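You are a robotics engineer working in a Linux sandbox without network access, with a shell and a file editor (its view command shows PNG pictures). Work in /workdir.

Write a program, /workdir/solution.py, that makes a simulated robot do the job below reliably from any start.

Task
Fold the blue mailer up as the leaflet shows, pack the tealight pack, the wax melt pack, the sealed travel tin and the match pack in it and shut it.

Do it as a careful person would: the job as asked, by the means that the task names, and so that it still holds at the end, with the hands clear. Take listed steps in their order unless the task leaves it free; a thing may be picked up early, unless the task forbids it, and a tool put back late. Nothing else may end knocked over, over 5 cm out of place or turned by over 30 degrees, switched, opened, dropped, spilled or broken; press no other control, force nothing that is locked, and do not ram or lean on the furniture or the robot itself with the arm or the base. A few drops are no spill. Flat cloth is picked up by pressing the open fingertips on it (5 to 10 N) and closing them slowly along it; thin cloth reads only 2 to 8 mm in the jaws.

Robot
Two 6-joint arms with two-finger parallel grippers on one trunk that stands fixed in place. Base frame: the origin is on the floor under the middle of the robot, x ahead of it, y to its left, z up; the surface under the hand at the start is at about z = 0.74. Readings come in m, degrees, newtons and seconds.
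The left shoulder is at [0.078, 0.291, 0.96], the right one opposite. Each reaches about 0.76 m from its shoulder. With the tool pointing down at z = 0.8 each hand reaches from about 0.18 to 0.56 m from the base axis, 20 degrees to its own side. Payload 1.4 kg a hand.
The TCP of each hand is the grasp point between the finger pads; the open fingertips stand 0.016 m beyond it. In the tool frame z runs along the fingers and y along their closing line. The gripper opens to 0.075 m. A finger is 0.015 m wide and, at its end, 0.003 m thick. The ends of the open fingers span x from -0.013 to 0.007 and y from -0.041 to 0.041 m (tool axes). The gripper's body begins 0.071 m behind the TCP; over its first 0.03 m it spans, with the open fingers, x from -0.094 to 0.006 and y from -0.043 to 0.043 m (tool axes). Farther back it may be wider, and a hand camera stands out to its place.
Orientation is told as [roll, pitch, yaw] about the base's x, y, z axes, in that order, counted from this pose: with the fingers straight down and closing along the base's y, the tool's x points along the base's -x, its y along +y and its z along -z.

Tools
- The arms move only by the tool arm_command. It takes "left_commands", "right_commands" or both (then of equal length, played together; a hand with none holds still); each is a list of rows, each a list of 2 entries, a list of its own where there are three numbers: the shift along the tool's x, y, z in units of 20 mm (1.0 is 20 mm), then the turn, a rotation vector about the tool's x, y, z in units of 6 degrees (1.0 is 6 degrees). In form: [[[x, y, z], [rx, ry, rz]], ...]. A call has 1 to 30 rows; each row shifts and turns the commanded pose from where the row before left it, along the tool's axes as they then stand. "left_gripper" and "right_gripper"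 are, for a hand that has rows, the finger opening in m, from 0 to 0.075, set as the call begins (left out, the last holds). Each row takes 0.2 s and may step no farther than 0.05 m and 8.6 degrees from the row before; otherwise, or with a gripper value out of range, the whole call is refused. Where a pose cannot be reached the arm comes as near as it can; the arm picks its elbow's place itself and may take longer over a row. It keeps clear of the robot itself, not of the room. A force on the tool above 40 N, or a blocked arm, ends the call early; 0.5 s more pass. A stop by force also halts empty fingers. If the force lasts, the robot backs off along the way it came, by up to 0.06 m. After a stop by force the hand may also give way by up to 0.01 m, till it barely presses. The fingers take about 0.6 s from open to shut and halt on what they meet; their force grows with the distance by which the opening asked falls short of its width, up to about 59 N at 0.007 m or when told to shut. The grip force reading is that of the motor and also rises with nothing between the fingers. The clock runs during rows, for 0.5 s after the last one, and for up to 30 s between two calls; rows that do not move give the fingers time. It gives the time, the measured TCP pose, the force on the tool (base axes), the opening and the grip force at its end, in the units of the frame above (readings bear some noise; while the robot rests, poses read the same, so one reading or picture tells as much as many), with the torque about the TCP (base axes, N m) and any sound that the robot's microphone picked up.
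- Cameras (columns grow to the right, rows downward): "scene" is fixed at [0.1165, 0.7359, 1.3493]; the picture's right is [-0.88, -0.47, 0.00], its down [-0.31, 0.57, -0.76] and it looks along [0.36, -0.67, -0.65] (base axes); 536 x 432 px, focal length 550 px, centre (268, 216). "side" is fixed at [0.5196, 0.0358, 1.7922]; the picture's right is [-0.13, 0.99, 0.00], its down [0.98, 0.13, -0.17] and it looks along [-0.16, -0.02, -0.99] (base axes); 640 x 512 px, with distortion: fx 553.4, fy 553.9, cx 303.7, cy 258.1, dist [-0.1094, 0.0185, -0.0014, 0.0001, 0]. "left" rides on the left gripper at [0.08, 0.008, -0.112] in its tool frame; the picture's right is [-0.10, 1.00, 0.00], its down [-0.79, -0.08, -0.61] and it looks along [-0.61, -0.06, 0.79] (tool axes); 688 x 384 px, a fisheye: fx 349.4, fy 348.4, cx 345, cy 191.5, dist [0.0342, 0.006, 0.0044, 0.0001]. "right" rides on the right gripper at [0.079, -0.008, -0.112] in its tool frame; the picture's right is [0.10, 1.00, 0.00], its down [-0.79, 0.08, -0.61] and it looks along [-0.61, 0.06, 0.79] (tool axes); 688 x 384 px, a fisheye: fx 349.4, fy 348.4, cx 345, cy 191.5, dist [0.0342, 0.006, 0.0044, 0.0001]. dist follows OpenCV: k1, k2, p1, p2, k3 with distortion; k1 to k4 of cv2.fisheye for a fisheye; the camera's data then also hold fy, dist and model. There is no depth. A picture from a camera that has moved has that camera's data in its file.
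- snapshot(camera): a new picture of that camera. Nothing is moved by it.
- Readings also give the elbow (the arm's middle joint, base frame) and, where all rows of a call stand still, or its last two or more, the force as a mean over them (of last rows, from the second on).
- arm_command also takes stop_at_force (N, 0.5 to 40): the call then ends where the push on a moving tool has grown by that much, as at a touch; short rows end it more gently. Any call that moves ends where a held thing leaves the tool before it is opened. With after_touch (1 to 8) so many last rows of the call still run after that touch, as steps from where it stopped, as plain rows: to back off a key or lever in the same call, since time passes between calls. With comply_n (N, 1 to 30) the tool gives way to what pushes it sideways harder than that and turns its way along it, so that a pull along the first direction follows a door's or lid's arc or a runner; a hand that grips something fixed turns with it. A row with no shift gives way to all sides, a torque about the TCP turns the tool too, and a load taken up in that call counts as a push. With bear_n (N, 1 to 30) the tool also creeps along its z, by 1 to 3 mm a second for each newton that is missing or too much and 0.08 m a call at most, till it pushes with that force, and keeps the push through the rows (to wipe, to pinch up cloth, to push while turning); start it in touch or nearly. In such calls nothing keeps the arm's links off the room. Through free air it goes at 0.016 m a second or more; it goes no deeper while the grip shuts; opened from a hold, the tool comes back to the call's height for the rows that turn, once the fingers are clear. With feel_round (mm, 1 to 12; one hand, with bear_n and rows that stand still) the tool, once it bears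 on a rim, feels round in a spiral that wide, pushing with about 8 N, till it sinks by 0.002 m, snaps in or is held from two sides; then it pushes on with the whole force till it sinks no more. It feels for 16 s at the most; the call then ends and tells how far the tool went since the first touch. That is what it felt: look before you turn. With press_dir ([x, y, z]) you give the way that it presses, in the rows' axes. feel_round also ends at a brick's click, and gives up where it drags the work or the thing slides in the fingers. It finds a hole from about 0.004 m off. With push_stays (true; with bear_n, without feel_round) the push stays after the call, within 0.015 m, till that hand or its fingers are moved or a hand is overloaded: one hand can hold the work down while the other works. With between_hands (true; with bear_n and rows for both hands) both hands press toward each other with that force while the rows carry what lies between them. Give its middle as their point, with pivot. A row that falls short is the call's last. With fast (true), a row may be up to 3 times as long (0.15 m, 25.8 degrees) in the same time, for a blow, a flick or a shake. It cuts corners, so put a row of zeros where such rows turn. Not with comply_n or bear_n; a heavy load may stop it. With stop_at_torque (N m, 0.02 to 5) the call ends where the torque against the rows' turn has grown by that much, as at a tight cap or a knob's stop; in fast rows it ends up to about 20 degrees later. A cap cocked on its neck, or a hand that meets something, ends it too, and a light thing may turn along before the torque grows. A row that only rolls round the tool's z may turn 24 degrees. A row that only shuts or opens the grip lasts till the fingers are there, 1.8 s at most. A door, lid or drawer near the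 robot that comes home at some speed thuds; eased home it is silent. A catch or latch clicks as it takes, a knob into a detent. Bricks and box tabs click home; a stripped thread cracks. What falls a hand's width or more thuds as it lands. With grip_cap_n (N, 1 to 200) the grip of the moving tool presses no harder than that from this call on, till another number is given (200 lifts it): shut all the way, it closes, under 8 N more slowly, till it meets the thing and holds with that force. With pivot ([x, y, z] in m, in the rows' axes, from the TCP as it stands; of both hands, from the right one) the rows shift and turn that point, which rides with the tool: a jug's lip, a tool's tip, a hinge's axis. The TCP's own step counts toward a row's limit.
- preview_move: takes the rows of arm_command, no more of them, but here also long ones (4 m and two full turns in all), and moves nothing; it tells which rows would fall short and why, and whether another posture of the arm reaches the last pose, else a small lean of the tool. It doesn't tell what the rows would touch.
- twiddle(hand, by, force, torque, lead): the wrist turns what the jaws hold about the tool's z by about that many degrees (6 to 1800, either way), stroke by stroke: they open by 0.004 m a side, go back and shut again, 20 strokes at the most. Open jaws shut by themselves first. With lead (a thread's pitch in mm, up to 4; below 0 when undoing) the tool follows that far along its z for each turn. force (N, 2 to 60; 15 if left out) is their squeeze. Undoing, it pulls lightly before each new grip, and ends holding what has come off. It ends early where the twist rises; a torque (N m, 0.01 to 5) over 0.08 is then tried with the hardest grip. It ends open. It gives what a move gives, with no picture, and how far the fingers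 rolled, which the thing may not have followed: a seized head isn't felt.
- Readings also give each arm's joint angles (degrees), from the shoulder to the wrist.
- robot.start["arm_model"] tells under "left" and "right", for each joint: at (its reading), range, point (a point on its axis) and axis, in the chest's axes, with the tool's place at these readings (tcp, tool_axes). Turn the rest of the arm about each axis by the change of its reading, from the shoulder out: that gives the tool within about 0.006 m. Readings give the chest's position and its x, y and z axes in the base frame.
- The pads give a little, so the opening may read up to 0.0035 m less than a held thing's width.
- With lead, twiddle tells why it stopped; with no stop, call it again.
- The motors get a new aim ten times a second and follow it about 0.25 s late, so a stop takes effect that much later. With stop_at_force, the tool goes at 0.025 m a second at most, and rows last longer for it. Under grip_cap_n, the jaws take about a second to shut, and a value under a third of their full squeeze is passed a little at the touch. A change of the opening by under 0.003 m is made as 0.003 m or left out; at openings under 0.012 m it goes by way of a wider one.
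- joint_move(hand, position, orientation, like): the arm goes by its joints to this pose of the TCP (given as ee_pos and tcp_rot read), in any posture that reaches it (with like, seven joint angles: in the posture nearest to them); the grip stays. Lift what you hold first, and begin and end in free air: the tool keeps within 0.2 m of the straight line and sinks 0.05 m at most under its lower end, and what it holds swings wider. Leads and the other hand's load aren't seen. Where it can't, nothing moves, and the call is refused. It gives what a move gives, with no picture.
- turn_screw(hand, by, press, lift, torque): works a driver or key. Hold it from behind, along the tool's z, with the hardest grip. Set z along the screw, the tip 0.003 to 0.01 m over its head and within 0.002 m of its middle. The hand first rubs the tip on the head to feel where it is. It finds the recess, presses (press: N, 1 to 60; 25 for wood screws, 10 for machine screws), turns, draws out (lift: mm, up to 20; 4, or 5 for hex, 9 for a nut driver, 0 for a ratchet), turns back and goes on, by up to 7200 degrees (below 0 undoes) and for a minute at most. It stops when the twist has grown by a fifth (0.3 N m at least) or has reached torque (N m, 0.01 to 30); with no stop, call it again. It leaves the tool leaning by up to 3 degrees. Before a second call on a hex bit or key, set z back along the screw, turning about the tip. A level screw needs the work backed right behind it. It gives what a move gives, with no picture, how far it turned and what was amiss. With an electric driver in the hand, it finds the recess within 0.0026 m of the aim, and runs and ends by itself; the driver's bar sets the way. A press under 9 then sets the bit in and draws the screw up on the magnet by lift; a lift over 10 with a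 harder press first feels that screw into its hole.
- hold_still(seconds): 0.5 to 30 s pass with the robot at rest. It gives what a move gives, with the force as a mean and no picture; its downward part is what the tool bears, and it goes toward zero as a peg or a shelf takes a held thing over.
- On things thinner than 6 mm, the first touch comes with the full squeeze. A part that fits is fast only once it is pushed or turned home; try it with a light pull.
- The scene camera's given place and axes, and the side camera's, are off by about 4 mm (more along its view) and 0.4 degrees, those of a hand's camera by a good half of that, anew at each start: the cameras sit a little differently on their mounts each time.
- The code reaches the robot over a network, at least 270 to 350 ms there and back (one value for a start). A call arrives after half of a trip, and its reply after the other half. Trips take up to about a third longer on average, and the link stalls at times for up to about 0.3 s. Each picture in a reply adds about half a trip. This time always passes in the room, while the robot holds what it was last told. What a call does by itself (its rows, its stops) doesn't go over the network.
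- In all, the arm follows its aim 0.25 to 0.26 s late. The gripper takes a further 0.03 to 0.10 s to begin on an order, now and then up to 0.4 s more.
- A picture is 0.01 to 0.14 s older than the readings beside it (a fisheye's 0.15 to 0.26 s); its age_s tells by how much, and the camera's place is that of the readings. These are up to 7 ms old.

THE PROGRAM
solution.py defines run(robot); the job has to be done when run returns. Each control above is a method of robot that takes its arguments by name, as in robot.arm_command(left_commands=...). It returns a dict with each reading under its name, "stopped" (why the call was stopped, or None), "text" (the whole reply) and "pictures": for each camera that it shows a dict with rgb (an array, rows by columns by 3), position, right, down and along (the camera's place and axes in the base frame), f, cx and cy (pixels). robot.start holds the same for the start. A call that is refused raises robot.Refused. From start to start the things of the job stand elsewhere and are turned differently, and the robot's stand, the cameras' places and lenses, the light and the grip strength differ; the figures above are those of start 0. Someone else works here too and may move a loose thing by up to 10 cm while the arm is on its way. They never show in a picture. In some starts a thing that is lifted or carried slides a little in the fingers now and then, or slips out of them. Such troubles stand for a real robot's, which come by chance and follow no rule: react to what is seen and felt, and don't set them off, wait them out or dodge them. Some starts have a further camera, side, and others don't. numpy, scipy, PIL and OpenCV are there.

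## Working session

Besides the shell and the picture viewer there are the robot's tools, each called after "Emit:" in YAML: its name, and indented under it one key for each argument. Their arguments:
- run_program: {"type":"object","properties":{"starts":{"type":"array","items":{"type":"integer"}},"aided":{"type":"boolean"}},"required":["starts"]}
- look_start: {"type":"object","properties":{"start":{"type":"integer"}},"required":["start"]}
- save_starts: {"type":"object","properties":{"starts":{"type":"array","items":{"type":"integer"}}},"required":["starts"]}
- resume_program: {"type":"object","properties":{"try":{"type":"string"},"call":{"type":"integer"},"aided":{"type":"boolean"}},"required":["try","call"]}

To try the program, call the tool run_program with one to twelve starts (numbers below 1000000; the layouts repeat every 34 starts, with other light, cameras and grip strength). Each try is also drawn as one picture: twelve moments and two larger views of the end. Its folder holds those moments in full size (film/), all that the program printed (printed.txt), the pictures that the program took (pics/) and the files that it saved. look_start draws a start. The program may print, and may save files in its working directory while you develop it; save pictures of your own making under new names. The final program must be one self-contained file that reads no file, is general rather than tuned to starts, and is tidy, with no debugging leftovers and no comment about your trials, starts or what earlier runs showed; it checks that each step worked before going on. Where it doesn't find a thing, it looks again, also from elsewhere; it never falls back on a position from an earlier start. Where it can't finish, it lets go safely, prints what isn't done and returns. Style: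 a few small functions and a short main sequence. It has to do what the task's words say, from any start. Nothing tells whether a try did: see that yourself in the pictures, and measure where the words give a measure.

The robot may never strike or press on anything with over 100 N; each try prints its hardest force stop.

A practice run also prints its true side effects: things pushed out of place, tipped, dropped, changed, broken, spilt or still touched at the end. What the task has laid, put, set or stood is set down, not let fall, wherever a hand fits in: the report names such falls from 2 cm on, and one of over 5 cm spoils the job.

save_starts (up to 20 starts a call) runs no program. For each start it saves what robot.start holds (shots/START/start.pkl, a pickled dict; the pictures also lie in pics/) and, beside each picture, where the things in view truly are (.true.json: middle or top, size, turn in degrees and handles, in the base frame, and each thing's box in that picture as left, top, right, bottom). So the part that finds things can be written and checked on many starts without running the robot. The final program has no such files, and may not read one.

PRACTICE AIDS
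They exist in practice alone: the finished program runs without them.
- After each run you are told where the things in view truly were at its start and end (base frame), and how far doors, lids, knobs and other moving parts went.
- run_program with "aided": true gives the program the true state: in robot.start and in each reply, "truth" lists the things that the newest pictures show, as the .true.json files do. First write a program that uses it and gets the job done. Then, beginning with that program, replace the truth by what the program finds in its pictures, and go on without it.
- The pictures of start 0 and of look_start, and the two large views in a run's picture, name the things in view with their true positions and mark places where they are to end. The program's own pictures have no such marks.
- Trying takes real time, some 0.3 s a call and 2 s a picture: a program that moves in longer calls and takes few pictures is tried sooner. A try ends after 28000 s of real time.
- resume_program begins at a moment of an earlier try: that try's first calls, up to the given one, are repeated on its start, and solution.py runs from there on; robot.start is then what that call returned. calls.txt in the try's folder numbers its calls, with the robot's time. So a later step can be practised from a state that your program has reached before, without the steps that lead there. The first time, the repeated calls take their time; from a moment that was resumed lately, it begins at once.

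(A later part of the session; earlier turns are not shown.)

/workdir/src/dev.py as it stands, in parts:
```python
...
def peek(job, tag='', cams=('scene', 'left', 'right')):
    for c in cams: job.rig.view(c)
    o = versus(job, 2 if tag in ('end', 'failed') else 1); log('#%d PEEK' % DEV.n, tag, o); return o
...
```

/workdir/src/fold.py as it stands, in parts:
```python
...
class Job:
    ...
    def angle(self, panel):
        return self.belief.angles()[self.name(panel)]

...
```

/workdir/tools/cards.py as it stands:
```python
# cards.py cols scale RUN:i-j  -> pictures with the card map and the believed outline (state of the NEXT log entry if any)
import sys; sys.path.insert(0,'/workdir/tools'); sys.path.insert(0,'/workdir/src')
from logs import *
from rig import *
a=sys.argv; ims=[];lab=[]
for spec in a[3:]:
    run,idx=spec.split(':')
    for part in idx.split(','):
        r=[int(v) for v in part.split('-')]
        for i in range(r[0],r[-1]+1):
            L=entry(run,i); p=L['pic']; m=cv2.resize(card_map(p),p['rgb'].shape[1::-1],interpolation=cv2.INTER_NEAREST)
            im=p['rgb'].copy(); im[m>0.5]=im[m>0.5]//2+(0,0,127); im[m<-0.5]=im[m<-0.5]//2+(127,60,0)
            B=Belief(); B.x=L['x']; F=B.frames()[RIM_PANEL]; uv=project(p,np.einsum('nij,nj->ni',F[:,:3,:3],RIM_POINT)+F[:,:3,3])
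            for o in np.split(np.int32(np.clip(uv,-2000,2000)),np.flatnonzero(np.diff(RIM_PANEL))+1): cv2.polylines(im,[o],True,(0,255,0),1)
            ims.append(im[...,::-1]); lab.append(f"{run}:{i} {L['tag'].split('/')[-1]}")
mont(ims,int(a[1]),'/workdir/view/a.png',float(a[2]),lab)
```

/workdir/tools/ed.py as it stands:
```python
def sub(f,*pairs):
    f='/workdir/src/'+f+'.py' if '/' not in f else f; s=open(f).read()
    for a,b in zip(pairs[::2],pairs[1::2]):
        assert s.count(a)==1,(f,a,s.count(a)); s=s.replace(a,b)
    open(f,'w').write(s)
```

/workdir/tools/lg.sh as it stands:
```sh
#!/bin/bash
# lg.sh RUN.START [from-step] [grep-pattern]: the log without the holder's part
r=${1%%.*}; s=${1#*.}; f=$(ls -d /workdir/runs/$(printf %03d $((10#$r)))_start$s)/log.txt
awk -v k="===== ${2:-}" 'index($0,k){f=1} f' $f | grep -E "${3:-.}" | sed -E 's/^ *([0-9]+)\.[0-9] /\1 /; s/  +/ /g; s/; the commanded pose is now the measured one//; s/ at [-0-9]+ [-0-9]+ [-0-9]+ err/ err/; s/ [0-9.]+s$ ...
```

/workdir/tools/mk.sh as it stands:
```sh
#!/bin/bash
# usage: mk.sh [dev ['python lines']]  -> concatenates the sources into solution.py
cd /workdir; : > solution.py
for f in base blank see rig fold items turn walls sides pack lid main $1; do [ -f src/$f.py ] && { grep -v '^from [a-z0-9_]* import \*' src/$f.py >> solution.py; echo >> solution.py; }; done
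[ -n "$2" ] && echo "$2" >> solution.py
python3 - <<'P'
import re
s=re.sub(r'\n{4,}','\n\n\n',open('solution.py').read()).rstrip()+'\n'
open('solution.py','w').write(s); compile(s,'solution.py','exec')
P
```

```bash
cd /workdir; sed -n 140,262p src/see.py; python3 tools/cards.py 3 0.6 58.3:19,20,40-42,46-48
```

```text
def tints(rgb):
    """Each pixel's redness and blueness, counted from the table's."""
    light = np.log(cv2.GaussianBlur(rgb, (3, 3), 0).astype(np.float32) + 6)
    red, blue = light[..., 0] - light[..., 1], light[..., 2] - light[..., 1]
    wood = (rgb.max(2) > 70) & (abs(red - 0.1) < 0.17) & (abs(blue + 0.21) < 0.12)
    if wood.sum() < 500:
        return red - 0.09, blue + 0.19
    return red - np.median(red[wood]), blue - np.median(blue[wood])


def card_map(pic):
    """At a third of the size: 1 where a picture shows blue card, -1 where it shows the table, 0 where there is no telling."""
    rgb = pic['rgb']
    red, blue = tints(rgb)
    other = np.float32((rgb.max(2) > 75) & (blue - red < 0.12))
    for finger in pic.get('fingers', ()):
        cv2.fillConvexPoly(other, cv2.convexHull(np.int32(finger)), 0)
    card = (red < -0.2) & (blue > 0.22) & (rgb.max(2) > 25)
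    return cv2.resize(card - other, (rgb.shape[1] // 3, rgb.shape[0] // 3), interpolation=cv2.INTER_AREA)


def cover(pic, shown, frames):
    """How much blue card the model's silhouette covers in a picture, less all else that it covers."""
    mask = np.zeros(shown.shape, np.uint8)
    uv = np.int32(np.clip((project(pic, carried(frames[RIM_PANEL], RIM_POINT)) - 1) / 3, -900, 900) * 16)
    for outline in np.split(uv, np.flatnonzero(np.diff(RIM_PANEL)) + 1):
        cv2.fillPoly(mask, [outline], 1, shift=4)
    return float(shown[mask > 0].sum())


def climb(score, start, steps, halvings=3):
    """Pattern search for the highest score."""
    best, top = np.array(start, float), score(start)
    for level in range(halvings):
        for _ in range(12):
            before = top
            for step in np.vstack([np.diag(steps), -np.diag(steps)]) / 2 ** level:
                value = score(best + step)
                if value > top:
                    best, top = best + step, value
            if top == before:
                break
    return top, best


def on_table(pic, uv, z=TABLE):
    """The point at height z that a pixel shows."""
    ahead = np.asarray(pic['position']) + np.asarray(pic['along']) * min(0.5, (pic['position'][2] - z) / max(0.2, -pic['along'][2]))
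    return least_squares(lambda p: project(pic, [*p, z]) - uv, ahead[:2], x_scale=0.01, max_nfev=30).x


def find_mailer(pics, angles):
    """The mailer's place, sought over the whole table."""
    maps = [card_map(pic) for pic in pics]
    grid = np.array([(x, y, TABLE) for x in np.arange(0.14, 0.72, 0.01) for y in np.arange(-0.45, 0.46, 0.01)])
    blue = sum(cv2.remap(m, *np.float32((project(pic, grid) - 1) / 3).T[:, None], cv2.INTER_LINEAR)[0] for pic, m in zip(pics, maps)) > 0.5
    if blue.sum() < 120:
        return None
    shape = frames_of(np.eye(4), angles)
    centre = carried(shape[RIM_PANEL], RIM_POINT).mean(0) * (1, 1, 0)

    def score(p):
        frames = lying(p) @ pose(-centre) @ shape
        return sum(cover(pic, m, frames) for pic, m in zip(pics, maps))
    middle = np.median(grid[blue, :2], 0)
    seeds = [climb(score, [*middle, yaw], (0.02, 0.02, 0.15), 1) for yaw in np.arange(12) * np.pi / 6]
    best = climb(score, max(seeds, key=lambda s: s[0])[1], (0.01, 0.01, 0.06))[1]
    return np.array([*apply(lying(best), -centre)[:2], best[2]])


def item_mask(rgb, name):
    red, blue = tints(rgb)
    mask = {'tealight pack': lambda: (red + 1.2 * np.maximum(blue, 0) < -0.1) & (blue > -0.55),
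            'wax melt pack': lambda: (blue > 0.21) & (red > -0.025) & (red < 0.35),
            'sealed travel tin': lambda: (blue < -0.17) & (red > -0.1) & (red < 0.14 - 0.2 * blue),
            'match pack': lambda: red > 0.24 - 0.3 * np.minimum(blue, 0)}[name]() & (rgb.max(2) > 25)
    if name == TIN:
        gleam = (rgb[..., :2].min(2) > 240) & (cv2.dilate(np.uint8(mask), np.ones((25, 25))) > 0)
        mask |= gleam & (np.median(rgb[..., 1]) < 205)
    return cv2.morphologyEx(cv2.medianBlur(np.uint8(mask), 3), cv2.MORPH_CLOSE, np.ones((3, 3)))


def item_points(name):
    length, width, height = ITEMS[name]
    if name == TIN:
        rim = COMPASS.T * width / 2
    else:
        rim = np.array([(x * length / 2, y * width / 2) for x in (-1, 0, 1) for y in (-1, 0, 1)])
    return np.array([(*p, z) for p in rim for z in (0, height)]) / 1000


def lying(place, z=TABLE):
    return pose([place[0], place[1], z], turn([0, 0, 1], np.degrees(place[2])))


def lightness(pic, name, T):
    """How light a pack's top is against the table round it; cups of the same tint are darker."""
    top = np.array([(x, y, 1) for x in np.linspace(-0.35, 0.35, 7) for y in np.linspace(-0.3, 0.3, 5)]) * ITEMS[name] / 1000
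    ring = np.c_[COMPASS.T * 0.06, np.zeros(24)]
    top, ring = (sample(pic['rgb'], project(pic, apply(T, P))[None])[0].max(1) for P in (top, ring))
    return np.percentile(top, 60) / (np.percentile(ring, 60) + 1)


def find_item(pic, name, known=None, floor=TABLE):
    """Fits an item's outline to each patch of its colour. Gives (misfit, place) for each, the best first.
    Only near its known place may it be dark, as in the hand's shadow."""
    count, labels, stats, centres = cv2.connectedComponentsWithStats(item_mask(pic['rgb'], name))
    points, found = item_points(name), []
    for k in sorted(range(1, count), key=lambda k: -stats[k, 4])[:6]:
        centre = on_table(pic, centres[k], floor + 0.012)
        if stats[k, 4] < 50 or not (0.1 < centre[0] < 0.85 and abs(centre[1]) < 0.65):
            continue
        seen = (np.argwhere(labels == k)[:, ::-1] @ COMPASS).max(0) + 0.3

        def misfit(place):
            return (project(pic, apply(lying(place, floor), points)) @ COMPASS).max(0) - seen
        size = np.mean(seen + np.roll(seen, 12))
        fits = [least_squares(misfit, [*centre, yaw], x_scale=(0.01, 0.01, 0.3), loss='soft_l1', max_nfev=20) for yaw in (0.1, 1.1, 2.1)[:1 if name == TIN else 3]]
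        fit = min(fits, key=lambda f: f.cost)
        if name == TIN or (known is not None and np.linalg.norm(fit.x[:2] - known[:2]) < 0.04) or lightness(pic, name, lying(fit.x, floor)) > 0.93:
            found.append((max(0, np.mean(abs(fit.fun)) - 0.3) / size, fit.x))
    return sorted(found, key=lambda f: f[0])
```

View /workdir/view/a.png

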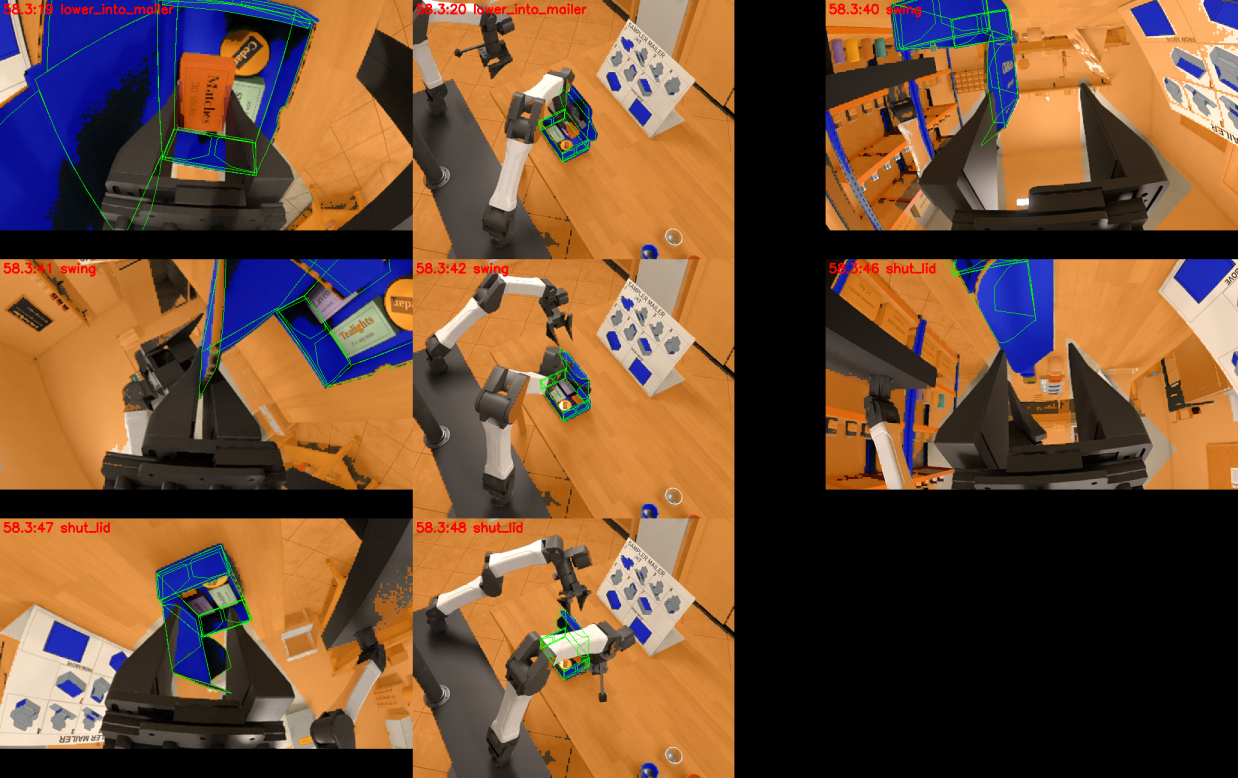

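```bash
cd /workdir; cat > /tmp/e.py <<'E'
import sys; sys.path.insert(0,'/workdir/tools')
from ed import sub
sub('see',"other = np.float32((rgb.max(2) > 75) & (blue - red < 0.12))","other = np.float32((rgb.max(2) > 75) & (blue - red < 0.12) & (blue > -0.17) & (abs(red - 0.07) < 0.17))")
sub('fold',"int((end - start) / stride) + 8","int((end - start) / stride) + 14")
sub('lid',"job.angle('lid') < 84","job.angle('lid') < 80")
sub('dev',"print('FAILED in', step.__name__, 'at', job.rig.last['clock'], why); print(peek(job, 'failed')); return","print('FAILED in', step.__name__, 'at', job.rig.last['clock'], str(why)[:90]); peek(job, 'failed'); return",
"print('END', job.rig.last['clock'], peek(job, 'end'))","print('END', job.rig.last['clock']); peek(job, 'end')")
E
python3 /tmp/e.py; tools/mk.sh dev
```

```text
(no output)
```

Emit:
run_program:
  starts: [7,16,24,10,18,26]
  aided: true

```text
start 7: the program ran to its end; ended at 527 s after 306 calls; force stops 1, the hardest at 55 N; side effects: sampler box is still touched; sampler box front is still touched; picture: runs/059_start7/film.png
truly, at the start (base frame, m): blue mailer middle [0.429, 0.11, 0.741], turned -119.0 degrees; tealight pack middle [0.348, 0.393, 0.749], turned -66.0 degrees; blue mailer inside top [0.433, 0.108, 0.743], turned -119.0 degrees; wax melt pack middle [0.631, 0.334, 0.749], turned -49.0 degrees; sealed travel tin middle [0.519, -0.223, 0.75], turned 86.0 degrees; match pack middle [0.7, -0.176, 0.748], turned -47.0 degrees; blue mailer left front ear middle [0.409, 0.254, 0.741], turned to -0.0 degrees (shut 90.0, open 0.0); blue mailer front wall middle [0.352, 0.153, 0.741], turned to 0.0 degrees (shut 90.0, open 0.0); blue mailer left outer wall middle [0.488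, 0.218, 0.741], turned to -0.0 degrees (shut 90.0, open 0.0); blue mailer left wall top middle [0.503, 0.246, 0.741], turned to 0.0 degrees (shut 90.0, open 0.0); blue mailer left inner wall middle [0.519, 0.274, 0.741], turned to 0.0 degrees (shut 90.0, open 0.0); blue mailer left back ear middle [0.561, 0.171, 0.741], turned to 0.0 degrees (shut 90.0, open 0.0); blue mailer right front ear middle [0.297, 0.05, 0.741], turned to -0.0 degrees (shut 90.0, open 0.0); blue votive cup middle [0.44, -0.46, 0.766], turned -90.0 degrees; blue mailer back wall middle [0.506, 0.068, 0.741], turned to -0.0 degrees (shut 90.0, open 0.0); blue mailer right outer wall middle [0.37, 0.003, 0.741], turned to -0.0 degrees (shut 90.0, open 0.0)
truly, at the end (base frame, m): blue mailer middle [0.433, -0.006, 0.742], turned -90.0 degrees; tealight pack middle [0.348, 0.393, 0.749], turned -66.0 degrees; blue mailer inside top [0.437, -0.006, 0.743], turned -90.0 degrees; wax melt pack middle [0.631, 0.334, 0.749], turned -49.0 degrees; sealed travel tin middle [0.439, -0.307, 0.75], turned 73.0 degrees; match pack middle [0.7, -0.176, 0.748], turned -47.0 degrees; blue mailer left front ear middle [0.401, 0.085, 0.77], turned to 89.6 degrees (shut 90.0, open 0.0); blue mailer left outer wall middle [0.434, 0.088, 0.771], turned to 89.8 degrees (shut 90.0, open 0.0); blue mailer left inner wall middle [0.434, 0.08, 0.774], turned to 108.6 degrees (shut 90.0, open 0.0); blue mailer right front ear middle [0.399, -0.095, 0.769], turned to 89.5 degrees (shut 90.0, open 0.0); blue mailer left wall top middle [0.434, 0.084, 0.801], turned to 69.5 degrees (shut 90.0, open 0.0); blue mailer front wall middle [0.374, -0.005, 0.771], turned to 89.9 degrees (shut 90.0, open 0.0); blue mailer left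 back ear middle [0.467, 0.084, 0.77], turned to 89.6 degrees (shut 90.0, open 0.0); blue mailer right inner wall middle [0.432, -0.092, 0.772], turned to 98.8 degrees (shut 90.0, open 0.0); blue mailer right outer wall middle [0.432, -0.099, 0.771], turned to 89.6 degrees (shut 90.0, open 0.0); blue mailer right wall top middle [0.432, -0.096, 0.8], turned to 80.4 degrees (shut 90.0, open 0.0)
truly, parts that move: blue mailer left front ear turns from 90 (shut) to 0 (open) degrees: -0 at the start, -23.6 to 166.6 on the way, 89.6 at the end; blue mailer front wall turns from 90 (shut) to 0 (open) degrees: 0 at the start, 0 to 145.1 on the way, 89.9 at the end; blue mailer left outer wall turns from 90 (shut) to 0 (open) degrees: -0 at the start, -0 to 90.6 on the way, 89.8 at the end; blue mailer left wall top turns from 90 (shut) to 0 (open) degrees: 0 at the start, 0 to 99 on the way, 69.5 at the end; blue mailer left inner wall turns from 90 (shut) to 0 (open) degrees: 0 at the start, 0 to 111 on the way, 108.6 at the end; blue mailer left back ear turns from 90 (shut) to 0 (open) degrees: 0 at the start, -31.9 to 172 on the way, 89.6 at the end; blue mailer right front ear turns from 90 (shut) to 0 (open) degrees: -0 at the start, -23.6 to 166.1 on the way, 89.5 at the end; blue mailer back wall turns from 90 (shut) to 0 (open) degrees: -0 at the start, -0 to 147.8 on the way, 88 at the end
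FAILED in fold_sides at 524.9 stopped in row 2 (left hand): the force on the tool passed its limit at 55 N (the readings

start 16: the program ran to its end; ended at 266 s after 147 calls; force stops 0; side effects: none; picture: runs/059_start16/film.png
truly, at the start (base frame, m): blue mailer middle [0.335, 0.03, 0.741], turned -164.0 degrees; tealight pack middle [0.5, 0.22, 0.749], turned 154.0 degrees; blue mailer inside top [0.336, 0.026, 0.743], turned -164.0 degrees; wax melt pack middle [0.303, 0.316, 0.749], turned 153.0 degrees; sealed travel tin middle [0.207, -0.175, 0.75], turned 63.0 degrees; match pack middle [0.45, -0.28, 0.748], turned -137.0 degrees; blue mailer back wall middle [0.359, -0.055, 0.741], turned to -0.0 degrees (shut 90.0, open 0.0); blue mailer right lid wing middle [0.284, -0.167, 0.741], turned to 0.0 degrees (shut 90.0, open 0.0); blue mailer right back ear middle [0.247, -0.085, 0.741], turned to 0.0 degrees (shut 90.0, open 0.0); blue mailer left front ear middle [0.422, 0.146, 0.741], turned to -0.0 degrees (shut 90.0, open 0.0); blue mailer lid middle [0.383, -0.138, 0.741], turned to -0.0 degrees (shut 90.0, open 0.0); blue mailer front wall middle [0.31, 0.114, 0.741], turned to 0.0 degrees (shut 90.0, open 0.0); blue mailer right outer wall middle [0.217, -0.004, 0.741], turned to -0.0 degrees (shut 90.0, open 0.0); blue mailer left outer wall middle [0.452, 0.064, 0.741], turned to -0.0 degrees (shut 90.0, open 0.0); blue mailer tuck flap middle [0.406, -0.217, 0.741], turned to -0.0 degrees (shut 90.0, open 0.0); blue mailer right wall top middle [0.186, -0.013, 0.741], turned to 0.0 degrees (shut 90.0, open 0.0)
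truly, at the end (base frame, m): blue mailer middle [0.35, 0.046, 0.741], turned -174.0 degrees; tealight pack middle [0.434, 0.315, 0.749], turned 180.0 degrees; blue mailer inside top [0.351, 0.042, 0.743], turned -174.0 degrees; wax melt pack middle [0.303, 0.316, 0.749], turned 153.0 degrees; sealed travel tin middle [0.337, -0.3, 0.75], turned 88.0 degrees; match pack middle [0.433, -0.304, 0.748], turned 180.0 degrees; blue mailer lid middle [0.359, -0.036, 0.853], turned to -20.2 degrees (shut 90.0, open 0.0); blue mailer back wall middle [0.357, -0.014, 0.771], turned to 88.1 degrees (shut 90.0, open 0.0); blue mailer right lid wing middle [0.257, -0.048, 0.854], turned to 0.0 degrees (shut 90.0, open 0.0); blue mailer right back ear middle [0.245, -0.038, 0.769], turned to -26.5 degrees (shut 90.0, open 0.0); blue mailer tuck flap middle [0.363, -0.068, 0.929], turned to -1.0 degrees (shut 90.0, open 0.0); blue mailer left front ear middle [0.456, 0.145, 0.742], turned to 0.0 degrees (shut 90.0, open 0.0); blue mailer front wall middle [0.34, 0.133, 0.742], turned to 0.0 degrees (shut 90.0, open 0.0); blue mailer left lid wing middle [0.462, -0.025, 0.854], turned to 0.0 degrees (shut 90.0, open 0.0); blue mailer right outer wall middle [0.228, 0.032, 0.742], turned to 0.0 degrees (shut 90.0, open 0.0); blue mailer left back ear middle [0.471, -0.013, 0.769], turned to -26.0 degrees (shut 90.0, open 0.0)
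truly, parts that move: blue mailer back wall turns from 90 (shut) to 0 (open) degrees: -0 at the start, -0 to 156.8 on the way, 88.1 at the end; blue mailer right lid wing turns from 90 (shut) to 0 (open) degrees: 0 at the start, 0 to 0.4 on the way, 0 at the end; blue mailer right back ear turns from 90 (shut) to 0 (open) degrees: 0 at the start, -64.6 to 0 on the way, -26.5 at the end; blue mailer left front ear turns from 90 (shut) to 0 (open) degrees: -0 at the start, -0 to -0 on the way, 0 at the end; blue mailer lid turns from 90 (shut) to 0 (open) degrees: -0 at the start, -44.1 to 27.8 on the way, -20.2 at the end; blue mailer front wall turns from 90 (shut) to 0 (open) degrees: 0 at the start, 0 to 0 on the way, 0 at the end; blue mailer right outer wall turns from 90 (shut) to 0 (open) degrees: -0 at the start, -0 to -0 on the way, 0 at the end; blue mailer left outer wall turns from 90 (shut) to 0 (open) degrees: -0 at the start, -0 to -0 on the way, 0 at the end
FAILED in raise_front at 262.0 the front wall does not stand

start 24: the program ran to its end; ended at 911 s after 501 calls; force stops 0; side effects: none; picture: runs/059_start24/film.png
truly, at the start (base frame, m): blue mailer middle [0.361, 0.126, 0.741], turned -79.0 degrees; tealight pack middle [0.409, 0.443, 0.749], turned 90.0 degrees; blue mailer inside top [0.365, 0.127, 0.743], turned -79.0 degrees; wax melt pack middle [0.562, 0.382, 0.749], turned -36.0 degrees; sealed travel tin middle [0.437, -0.214, 0.75], turned -43.0 degrees; match pack middle [0.516, -0.064, 0.748], turned -24.0 degrees; blue mailer right front ear middle [0.298, -0.004, 0.741], turned to -0.0 degrees (shut 90.0, open 0.0); blue mailer right wall top middle [0.391, -0.026, 0.741], turned to 0.0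 degrees (shut 90.0, open 0.0); blue mailer right inner wall middle [0.397, -0.057, 0.741], turned to 0.0 degrees (shut 90.0, open 0.0); blue mailer right outer wall middle [0.385, 0.006, 0.741], turned to -0.0 degrees (shut 90.0, open 0.0); blue mailer front wall middle [0.275, 0.109, 0.741], turned to 0.0 degrees (shut 90.0, open 0.0); blue mailer right back ear middle [0.468, 0.029, 0.741], turned to 0.0 degrees (shut 90.0, open 0.0); blue mailer back wall middle [0.448, 0.143, 0.741], turned to -0.0 degrees (shut 90.0, open 0.0); blue mailer left front ear middle [0.254, 0.224, 0.741], turned to -0.0 degrees (shut 90.0, open 0.0); blue mailer left inner wall middle [0.326, 0.309, 0.741], turned to 0.0 degrees (shut 90.0, open 0.0); blue mailer right lid wing middle [0.553, 0.058, 0.741], turned to 0.0 degrees (shut 90.0, open 0.0)
truly, at the end (base frame, m): blue mailer middle [0.375, 0.001, 0.741], turned -88.0 degrees; tealight pack middle [0.35, 0.03, 0.752], turned 94.0 degrees; blue mailer inside top [0.379, 0.002, 0.743], turned -88.0 degrees; wax melt pack middle [0.404, 0.034, 0.752], turned -88.0 degrees; sealed travel tin middle [0.352, -0.042, 0.753], turned -32.0 degrees; match pack middle [0.413, -0.036, 0.751], turned 93.0 degrees; blue votive cup middle [0.39, -0.41, 0.766], turned -90.0 degrees; green votive cup middle [0.39, -0.51, 0.766], turned -90.0 degrees; white votive cup middle [0.49, -0.41, 0.766], turned -90.0 degrees; blue mailer left lid wing middle [0.396, 0.083, 0.851], turned to 92.6 degrees (shut 90.0, open 0.0); blue mailer right lid wing middle [0.402, -0.079, 0.851], turned to 92.7 degrees (shut 90.0, open 0.0); blue mailer left wall top middle [0.372, 0.092, 0.8], turned to 80.5 degrees (shut 90.0, open 0.0); blue mailer right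 wall top middle [0.378, -0.089, 0.8], turned to 80.1 degrees (shut 90.0, open 0.0); blue mailer right outer wall middle [0.378, -0.092, 0.771], turned to 89.6 degrees (shut 90.0, open 0.0); blue mailer left outer wall middle [0.372, 0.095, 0.771], turned to 89.6 degrees (shut 90.0, open 0.0); blue mailer right inner wall middle [0.378, -0.085, 0.772], turned to 99.1 degrees (shut 90.0, open 0.0)
truly, parts that move: blue mailer right front ear turns from 90 (shut) to 0 (open) degrees: -0 at the start, -23.5 to 166.6 on the way, 89.5 at the end; blue mailer right wall top turns from 90 (shut) to 0 (open) degrees: 0 at the start, 0 to 99 on the way, 80.1 at the end; blue mailer right inner wall turns from 90 (shut) to 0 (open) degrees: 0 at the start, 0 to 110.9 on the way, 99.1 at the end; blue mailer right outer wall turns from 90 (shut) to 0 (open) degrees: -0 at the start, -0 to 90.7 on the way, 89.6 at the end; blue mailer front wall turns from 90 (shut) to 0 (open) degrees: 0 at the start, 0 to 145.1 on the way, 89.8 at the end; blue mailer right back ear turns from 90 (shut) to 0 (open) degrees: 0 at the start, -52.3 to 172 on the way, 89.5 at the end; blue mailer back wall turns from 90 (shut) to 0 (open) degrees: -0 at the start, -0 to 153 on the way, 90.4 at the end; blue mailer left front ear turns from 90 (shut) to 0 (open) degrees: -0 at the start, -23.5 to 166.3 on the way, 89.5 at the end
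END 904.0

start 10: the program ran to its end; ended at 695 s after 392 calls; force stops 0; side effects: sampler box lid is still touched; sampler box left dust is still touched; picture: runs/059_start10/film.png
truly, at the start (base frame, m): blue mailer middle [0.482, 0.005, 0.741], turned -178.0 degrees; tealight pack middle [0.348, 0.245, 0.749], turned 92.0 degrees; blue mailer inside top [0.483, 0.001, 0.743], turned -178.0 degrees; wax melt pack middle [0.483, 0.232, 0.749], turned -18.0 degrees; sealed travel tin middle [0.334, -0.394, 0.75], turned 42.0 degrees; match pack middle [0.428, -0.357, 0.748], turned 165.0 degrees; blue mailer right front ear middle [0.363, 0.087, 0.741], turned to -0.0 degrees (shut 90.0, open 0.0); blue mailer right wall top middle [0.328, -0.001, 0.741], turned to 0.0 degrees (shut 90.0, open 0.0); blue mailer right inner wall middle [0.296, -0.002, 0.741], turned to 0.0 degrees (shut 90.0, open 0.0); blue mailer right outer wall middle [0.36, 0.0, 0.741], turned to -0.0 degrees (shut 90.0, open 0.0); blue mailer right lid wing middle [0.386, -0.175, 0.741], turned to 0.0 degrees (shut 90.0, open 0.0); blue mailer right back ear middle [0.37, -0.086, 0.741], turned to 0.0 degrees (shut 90.0, open 0.0); blue mailer front wall middle [0.479, 0.093, 0.741], turned to 0.0 degrees (shut 90.0, open 0.0); blue mailer lid middle [0.49, -0.169, 0.741], turned to -0.0 degrees (shut 90.0, open 0.0); blue mailer back wall middle [0.486, -0.083, 0.741], turned to -0.0 degrees (shut 90.0, open 0.0); blue mailer tuck flap middle [0.493, -0.252, 0.741], turned to -0.0 degrees (shut 90.0, open 0.0)
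truly, at the end (base frame, m): blue mailer middle [0.441, 0.003, 0.741], turned -85.0 degrees; tealight pack middle [0.415, 0.032, 0.752], turned 90.0 degrees; blue mailer inside top [0.445, 0.003, 0.743], turned -85.0 degrees; wax melt pack middle [0.468, 0.04, 0.752], turned -86.0 degrees; sealed travel tin middle [0.419, -0.045, 0.754], turned 105.0 degrees; match pack middle [0.478, -0.036, 0.751], turned -87.0 degrees; blue mailer left lid wing middle [0.491, 0.111, 0.858], turned to 0.2 degrees (shut 90.0, open 0.0); blue mailer left wall top middle [0.434, 0.093, 0.8], turned to 80.4 degrees (shut 90.0, open 0.0); blue mailer left back ear middle [0.467, 0.095, 0.769], turned to 89.5 degrees (shut 90.0, open 0.0); blue mailer lid middle [0.499, 0.008, 0.857], turned to 1.3 degrees (shut 90.0, open 0.0); blue mailer left inner wall middle [0.434, 0.089, 0.772], turned to 98.8 degrees (shut 90.0, open 0.0); blue mailer left outer wall middle [0.434, 0.096, 0.771], turned to 89.6 degrees (shut 90.0, open 0.0); blue mailer back wall middle [0.5, 0.008, 0.771], turned to 89.5 degrees (shut 90.0, open 0.0); blue mailer left front ear middle [0.401, 0.09, 0.769], turned to 89.5 degrees (shut 90.0, open 0.0); blue mailer tuck flap middle [0.499, 0.007, 0.94], turned to -0.9 degrees (shut 90.0, open 0.0); blue mailer front wall middle [0.382, -0.002, 0.77], turned to 89.6 degrees (shut 90.0, open 0.0)
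truly, parts that move: blue mailer right front ear turns from 90 (shut) to 0 (open) degrees: -0 at the start, -23.5 to 166.9 on the way, 89.5 at the end; blue mailer right wall top turns from 90 (shut) to 0 (open) degrees: 0 at the start, 0 to 98.6 on the way, 80.2 at the end; blue mailer right inner wall turns from 90 (shut) to 0 (open) degrees: 0 at the start, 0 to 109.8 on the way, 99 at the end; blue mailer right outer wall turns from 90 (shut) to 0 (open) degrees: -0 at the start, -0 to 90.6 on the way, 89.6 at the end; blue mailer right lid wing turns from 90 (shut) to 0 (open) degrees: 0 at the start, 0 to 3 on the way, 1.3 at the end; blue mailer right back ear turns from 90 (shut) to 0 (open) degrees: 0 at the start, -39.1 to 172 on the way, 89.5 at the end; blue mailer front wall turns from 90 (shut) to 0 (open) degrees: 0 at the start, 0 to 145 on the way, 89.6 at the end; blue mailer lid turns from 90 (shut) to 0 (open) degrees: -0 at the start, -31.9 to 28.2 on the way, 1.3 at the end
FAILED in fold_flaps at 693.6 the right hand cannot reach that far

start 18: the program ran to its end; ended at 261 s after 144 calls; force stops 0; side effects: none; picture: runs/059_start18/film.png
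truly, at the start (base frame, m): blue mailer middle [0.344, 0.045, 0.741], turned 42.0 degrees; tealight pack middle [0.3, 0.426, 0.749], turned 59.0 degrees; blue mailer inside top [0.342, 0.048, 0.743], turned 42.0 degrees; wax melt pack middle [0.381, 0.293, 0.749], turned -101.0 degrees; sealed travel tin middle [0.248, -0.209, 0.75], turned -7.0 degrees; match pack middle [0.459, -0.222, 0.748], turned -156.0 degrees; blue mailer right back ear middle [0.373, 0.187, 0.741], turned to 0.0 degrees (shut 90.0, open 0.0); blue mailer right lid wing middle [0.304, 0.245, 0.741], turned to 0.0 degrees (shut 90.0, open 0.0); blue mailer back wall middle [0.286, 0.111, 0.741], turned to -0.0 degrees (shut 90.0, open 0.0); blue mailer right outer wall middle [0.436, 0.127, 0.741], turned to -0.0 degrees (shut 90.0, open 0.0); blue mailer right wall top middle [0.46, 0.149, 0.741], turned to 0.0 degrees (shut 90.0, open 0.0); blue mailer lid middle [0.228, 0.175, 0.741], turned to -0.0 degrees (shut 90.0, open 0.0); blue mailer left outer wall middle [0.253, -0.037, 0.741], turned to -0.0 degrees (shut 90.0, open 0.0); blue mailer left wall top middle [0.229, -0.058, 0.741], turned to 0.0 degrees (shut 90.0, open 0.0); blue mailer left front ear middle [0.316, -0.097, 0.741], turned to -0.0 degrees (shut 90.0, open 0.0); blue mailer left inner wall middle [0.205, -0.079, 0.741], turned to 0.0 degrees (shut 90.0, open 0.0)
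truly, at the end (base frame, m): blue mailer middle [0.329, -0.049, 0.741], turned -8.0 degrees; tealight pack middle [0.3, 0.426, 0.749], turned 59.0 degrees; blue mailer inside top [0.33, -0.045, 0.743], turned -8.0 degrees; wax melt pack middle [0.437, 0.324, 0.749], turned 0.0 degrees; sealed travel tin middle [0.341, -0.302, 0.75], turned -51.0 degrees; match pack middle [0.438, -0.303, 0.748], turned -180.0 degrees; blue mailer lid middle [0.341, 0.037, 0.852], turned to -17.4 degrees (shut 90.0, open 0.0); blue mailer back wall middle [0.338, 0.012, 0.771], turned to 84.3 degrees (shut 90.0, open 0.0); blue mailer left lid wing middle [0.239, 0.052, 0.853], turned to 0.0 degrees (shut 90.0, open 0.0); blue mailer left back ear middle [0.226, 0.037, 0.768], turned to -21.5 degrees (shut 90.0, open 0.0); blue mailer tuck flap middle [0.345, 0.07, 0.928], turned to -1.0 degrees (shut 90.0, open 0.0); blue mailer right front ear middle [0.433, -0.151, 0.742], turned to 0.0 degrees (shut 90.0, open 0.0); blue mailer front wall middle [0.318, -0.136, 0.742], turned to 0.0 degrees (shut 90.0, open 0.0); blue mailer left outer wall middle [0.208, -0.033, 0.742], turned to 0.0 degrees (shut 90.0, open 0.0); blue mailer right lid wing middle [0.444, 0.024, 0.853], turned to 0.0 degrees (shut 90.0, open 0.0); blue mailer left wall top middle [0.176, -0.029, 0.742], turned to 0.0 degrees (shut 90.0, open 0.0)
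truly, parts that move: blue mailer right back ear turns from 90 (shut) to 0 (open) degrees: 0 at the start, -54.1 to 0 on the way, -21.5 at the end; blue mailer right lid wing turns from 90 (shut) to 0 (open) degrees: 0 at the start, 0 to 0 on the way, 0 at the end; blue mailer back wall turns from 90 (shut) to 0 (open) degrees: -0 at the start, -0 to 153.6 on the way, 84.3 at the end; blue mailer right outer wall turns from 90 (shut) to 0 (open) degrees: -0 at the start, -0 to -0 on the way, 0 at the end; blue mailer right wall top turns from 90 (shut) to 0 (open) degrees: 0 at the start, 0 to 0 on the way, 0 at the end; blue mailer lid turns from 90 (shut) to 0 (open) degrees: -0 at the start, -38 to 28 on the way, -17.4 at the end; blue mailer left outer wall turns from 90 (shut) to 0 (open) degrees: -0 at the start, -0 to -0 on the way, 0 at the end; blue mailer left wall top turns from 90 (shut) to 0 (open) degrees: 0 at the start, 0 to 0 on the way, 0 at the end
FAILED in raise_front at 257.1 the front wall does not stand

start 26: the program ran to its end; ended at 184 s after 104 calls; force stops 1, the hardest at 40 N; side effects: sampler box lid is still touched; picture: runs/059_start26/film.png
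truly, at the start (base frame, m): blue mailer middle [0.469, -0.128, 0.741], turned -142.0 degrees; tealight pack middle [0.427, 0.141, 0.749], turned -77.0 degrees; blue mailer inside top [0.471, -0.131, 0.743], turned -142.0 degrees; wax melt pack middle [0.62, 0.143, 0.749], turned -128.0 degrees; sealed travel tin middle [0.395, -0.505, 0.75], turned -86.0 degrees; match pack middle [0.541, -0.435, 0.748], turned -177.0 degrees; blue mailer right inner wall middle [0.321, -0.242, 0.741], turned to 0.0 degrees (shut 90.0, open 0.0); blue mailer right back ear middle [0.43, -0.267, 0.741], turned to 0.0 degrees (shut 90.0, open 0.0); blue mailer right wall top middle [0.346, -0.223, 0.741], turned to 0.0 degrees (shut 90.0, open 0.0); blue mailer right outer wall middle [0.372, -0.203, 0.741], turned to -0.0 degrees (shut 90.0, open 0.0); blue mailer right lid wing middle [0.494, -0.33, 0.741], turned to 0.0 degrees (shut 90.0, open 0.0); blue mailer right front ear middle [0.324, -0.13, 0.741], turned to -0.0 degrees (shut 90.0, open 0.0); blue mailer back wall middle [0.523, -0.198, 0.741], turned to -0.0 degrees (shut 90.0, open 0.0); blue mailer lid middle [0.575, -0.266, 0.741], turned to -0.0 degrees (shut 90.0, open 0.0); blue mailer tuck flap middle [0.626, -0.332, 0.741], turned to -0.0 degrees (shut 90.0, open 0.0); blue mailer front wall middle [0.415, -0.059, 0.741], turned to 0.0 degrees (shut 90.0, open 0.0)
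truly, at the end (base frame, m): blue mailer middle [0.383, 0.11, 0.742], turned -167.0 degrees; tealight pack middle [0.317, 0.307, 0.749], turned 0.0 degrees; blue mailer inside top [0.384, 0.106, 0.743], turned -167.0 degrees; wax melt pack middle [0.431, 0.306, 0.749], turned -180.0 degrees; sealed travel tin middle [0.395, -0.505, 0.75], turned -86.0 degrees; match pack middle [0.541, -0.435, 0.748], turned -177.0 degrees; blue mailer lid middle [0.391, 0.078, 0.834], turned to 67.0 degrees (shut 90.0, open 0.0); blue mailer back wall middle [0.399, 0.044, 0.769], turned to 72.3 degrees (shut 90.0, open 0.0); blue mailer left lid wing middle [0.491, 0.103, 0.835], turned to 0.0 degrees (shut 90.0, open 0.0); blue mailer tuck flap middle [0.376, 0.139, 0.888], turned to -1.0 degrees (shut 90.0, open 0.0); blue mailer front wall middle [0.363, 0.196, 0.742], turned to 0.1 degrees (shut 90.0, open 0.0); blue mailer right lid wing middle [0.29, 0.055, 0.835], turned to 0.0 degrees (shut 90.0, open 0.0); blue mailer left outer wall middle [0.502, 0.138, 0.742], turned to 0.0 degrees (shut 90.0, open 0.0); blue mailer left back ear middle [0.512, 0.071, 0.768], turned to 0.0 degrees (shut 90.0, open 0.0); blue mailer right outer wall middle [0.264, 0.082, 0.741], turned to -0.0 degrees (shut 90.0, open 0.0); blue mailer right back ear middle [0.286, 0.018, 0.768], turned to 0.0 degrees (shut 90.0, open 0.0)
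truly, parts that move: blue mailer right inner wall turns from 90 (shut) to 0 (open) degrees: 0 at the start, 0 to 0 on the way, 0 at the end; blue mailer right back ear turns from 90 (shut) to 0 (open) degrees: 0 at the start, 0 to 0 on the way, 0 at the end; blue mailer right wall top turns from 90 (shut) to 0 (open) degrees: 0 at the start, 0 to 0 on the way, -0 at the end; blue mailer right outer wall turns from 90 (shut) to 0 (open) degrees: -0 at the start, -0 to 0.1 on the way, -0 at the end; blue mailer right lid wing turns from 90 (shut) to 0 (open) degrees: 0 at the start, 0 to 0 on the way, 0 at the end; blue mailer right front ear turns from 90 (shut) to 0 (open) degrees: -0 at the start, -0 to -0 on the way, 0 at the end; blue mailer back wall turns from 90 (shut) to 0 (open) degrees: -0 at the start, -0 to 97.2 on the way, 72.3 at the end; blue mailer lid turns from 90 (shut) to 0 (open) degrees: -0 at the start, -0 to 105.5 on the way, 67 at the end
FAILED in raise_back at 181.9 stopped in row 4 (right hand): the force on the tool passed its limit at 40 N (the reading
```

```bash
cd /workdir
for s in 26 16; do echo == $s; W=150 tools/lg.sh 59.$s raise_back | grep -v "crack_lid |" | head -48; done
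```

```text
== 26
128 c76 ===== raise_back
136 c78 hold | L 2 95 68 e 2 -5 -6 F -0.2 -0.2 1.5 w0.0
136 c81 #34 LOOK hold n633 ag1.00 err -3 -4 -0
141 c82 hold | L -0 98 4 e -0 -2 -0 F 0.2 0.4 -7.2 w0.0
155 c86 let_go | L -0 96 27 e -0 -4 -7 F -0.1 -0.4 2.0 w0.0
155 c89 #37 LOOK crack_lid n565 ag1.00 err -3 -4 -0 lid=7(6)
159 c90 hold | L -1 -10 32 e -1 -0 -2 F 0.1 -0.2 0.9 w0.0
159 c93 #40 LOOK hold n616 ag1.00 err -3 -4 -0
163 c94 hold | L -1 -12 4 e -1 -2 -0 F 0.5 1.3 -7.9 w0.0
166 c95 push_back_wall | L -1 -12 4 e -1 -2 -0 F 0.5 1.3 -8.1 w0.0 | R -2 271 28 e -2 6 -5 F 0.7 -0.6 0.3 w0.0
173 c96 push_back_wall | L -2 -12 3 e -2 -2 -1 F 0.6 1.7 -10.3 w0.0 | R 6 67 71 e 6 -3 25 F 0.9 -5.1 -4.2 w0.0
174 c97 sweep | L -2 -12 3 e -2 -2 -1 F 0.7 1.9 -10.8 w0.0 | R 8 69 72 e 8 15 24 F 1.9 -10.5 -7.5 w0.0
174 c97 felt back 100>86.1 T9.4
176 c98 sweep | L -1 -13 4 e -1 -3 -0 F 1.0 4.5 -17.5 w0.0 | R 9 33 89 e 9 -12 43 F 0.5 -10.8 -9.6 w0.0
176 c98 felt back 111>110.3 T13.1
176 c99 !! sweep the left wrist leant on something, up to 11 N
178 c99 sweep | L -0 -13 4 e -0 -3 -0 F 1.2 5.2 -19.4 w0.0 | R 11 24 91 e 11 -7 52 F 1.6 -15.3 -18.0 w0.0
178 c99 felt back 131>115.5 T20.8
178 c100 !! sweep the left wrist leant on something, up to 21 N
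180 c100 sweep | L 0 -14 4 e 0 -4 0 F 1.3 7.3 -25.2 w0.0 | R 13 24 91 e 13 -4 54 F 1.7 -22.3 -23.6 w0.0
180 c100 felt back 135>115.2 T29.3
180 c101 !! sweep stopped in row 4 (right hand): the force on the tool passed its limit at 40 N (the readings are from after the stop) the left wrist 
181 c101 FAILED stopped in row 4 (right hand): the force on the tool passed its limit at 40 N (the readings are from after the stop)
181 c104 #43 PEEK failed err 10 -37 1 back=115(72) lid=7(67)
== 16
142 c86 ===== raise_back
151 c88 hold | L 1 100 71 e 1 -0 -3 F 0.4 0.1 0.6 w0.0
151 c91 #36 LOOK hold n683 ag1.00 err -4 -0 0
156 c92 hold | L -2 100 5 e -2 -0 1 F 0.2 0.4 -7.6 w0.0
170 c96 let_go | L -2 100 29 e -2 -0 -5 F 0.2 -0.5 1.6 w0.0
170 c99 #39 LOOK crack_lid n576 ag1.00 err -4 0 0 lid=9(9)
174 c100 hold | L -1 -11 30 e -1 -1 -4 F 0.1 -1.0 1.8 w0.0
174 c103 #42 LOOK hold n669 ag0.99 err -4 0 0
178 c104 hold | L -1 -8 5 e -1 2 1 F 0.1 0.0 -6.6 w0.0
182 c105 push_back_wall | L 0 -9 5 e 0 1 1 F 0.1 0.2 -6.9 w0.0 | R -3 268 29 e -3 3 -4 F 0.0 0.3 1.1 w0.0
188 c106 push_back_wall | L -0 -9 5 e -0 1 1 F 0.2 0.6 -9.3 w0.0 | R 2 68 61 e 2 -2 14 F 0.1 -4.7 -2.6 w0.0
190 c107 sweep | L -1 -8 5 e -1 2 1 F 0.3 1.0 -9.6 w0.0 | R 2 49 61 e 2 -5 13 F -0.1 -3.4 -2.7 w0.0
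190 c107 felt back 100>103.6 T3.8
192 c108 sweep | L -1 -8 5 e -1 2 1 F 0.4 1.2 -10.1 w0.0 | R 2 32 55 e 2 -6 11 F -0.3 -2.7 -3.6 w0.0
192 c108 felt back 120>120.8 T4.0
193 c109 sweep | L -1 -8 5 e -1 2 1 F 0.3 1.0 -9.7 w0.0 | R 2 23 49 e 2 -5 12 F -0.0 -3.5 -5.2 w0.0
193 c109 felt back 135>131.2 T5.9
194 c110 sweep | L -1 -8 5 e -1 2 1 F 0.4 1.6 -11.2 w0.0 | R 2 21 47 e 2 -7 10 F -0.3 -3.6 -5.4 w0.0
194 c110 felt back 135>133.8 T6.2
196 c111 sweep | L -1 -8 5 e -1 2 1 F 0.4 1.2 -10.6 w0.0 | R 3 18 43 e 3 -2 16 F 0.2 -6.4 -10.4 w0.0
196 c111 felt back 150>138.5 T11.8
197 c112 sweep | L -1 -8 5 e -1 2 1 F 0.5 2.3 -13.3 w0.0 | R 3 17 42 e 3 -3 14 F 0.2 -8.5 -13.7 w0.0
197 c112 felt back 150>140.2 T15.8
198 c113 sweep | L -0 -8 5 e -0 2 1 F 0.5 3.2 -15.4 w0.0 | R 4 15 40 e 4 -5 12 F 0.1 -9.7 -15.9 w0.0
198 c113 felt back 150>142.6 T18.3
199 c114 sweep | L -1 -9 5 e -1 1 1 F 0.7 4.2 -17.0 w0.0 | R 4 14 38 e 4 -6 10 F -0.0 -10.6 -17.2 w0.0
199 c114 felt back 150>144.5 T20.0
201 c115 sweep | L -1 -9 5 e -1 1 1 F 0.7 4.7 -18.1 w0.0 | R 4 13 36 e 4 -7 9 F -0.2 -10.5 -17.5 w0.0
201 c115 felt back 150>147.1 T20.3
202 c116 sweep | L -1 -9 5 e -1 1 1 F 0.7 4.8 -18.2 w0.0 | R 4 12 36 e 4 -8 8 F -0.2 -10.5 -17.4 w0.0
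202 c116 felt back 150>147.7 T20.3
203 c117 sweep | L -1 -9 5 e -1 1 1 F 0.7 4.8 -18.2 w0.0 | R 4 11 35 e 4 -9 7 F -0.3 -10.0 -16.9 w0.0
203 c117 felt back 150>149.0 T19.6
214 c119 push_back_wall | L -1 -9 5 e -1 1 1 F 0.4 -0.9 -6.9 w0.0 | R -3 197 67 e -3 -3 -3 F -0.4 2.3 1.8 w0.0
216 c120 let_go | L -4 -10 32 e -4 -0 -2 F -0.0 -2.2 1.5 w0.0
218 c121 push_back_wall | L 27 -192 70 e -3 -2 -0 F -0.1 0.1 -0.0 w0.0
218 c124 #45 LOOK push_back_wall n485 ag0.98 err -3 -0 0 back=87(90) lid=-16(-21) bearL=-19(-34) bearR=-12(-34)
218 c124 ===== raise_front
223 c125 slip_under_front | R -0 106 251 e -0 -2 1 F 0.2 0.1 -0.4 w45.4
228 c126 slip_under_front | R 1 211 123 e 1 -3 4 F 1.0 -1.2 -1.5 w45.4
230 c127 slip_under_front | L 68 -105 5 e 0 -1 2 F -0.1 0.8 -0.9 w0.0
234 c128 slip_under_front | R -1 122 243 e -1 -3 -3 F -0.6 0.1 1.0 w45.4
236 c129 slip_under_front | R -48 0 201 e 2 0 1 F -0.6 0.1 -0.0 w0.0
238 c130 hold | R -22 22 97 e -2 -0 3 F 0.4 -0.1 -1.2 w0.0
238 c133 #48 LOOK hold n513 ag0.99 err -3 -0 0 bearR=-12(-26)
244 c134 hold | R -22 18 5 e -2 -4 1 F 0.2 0.2 -18.6 w0.0
247 c135 sweep | L 69 -80 51 e 1 16 23 F -0.5 0.0 -0.1 w0.0 | R -23 17 6 e -3 -5 2 F 0.2 -1.1 -23.6 w0.0
247 c135 felt front 40>71.2 T-0.0
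```

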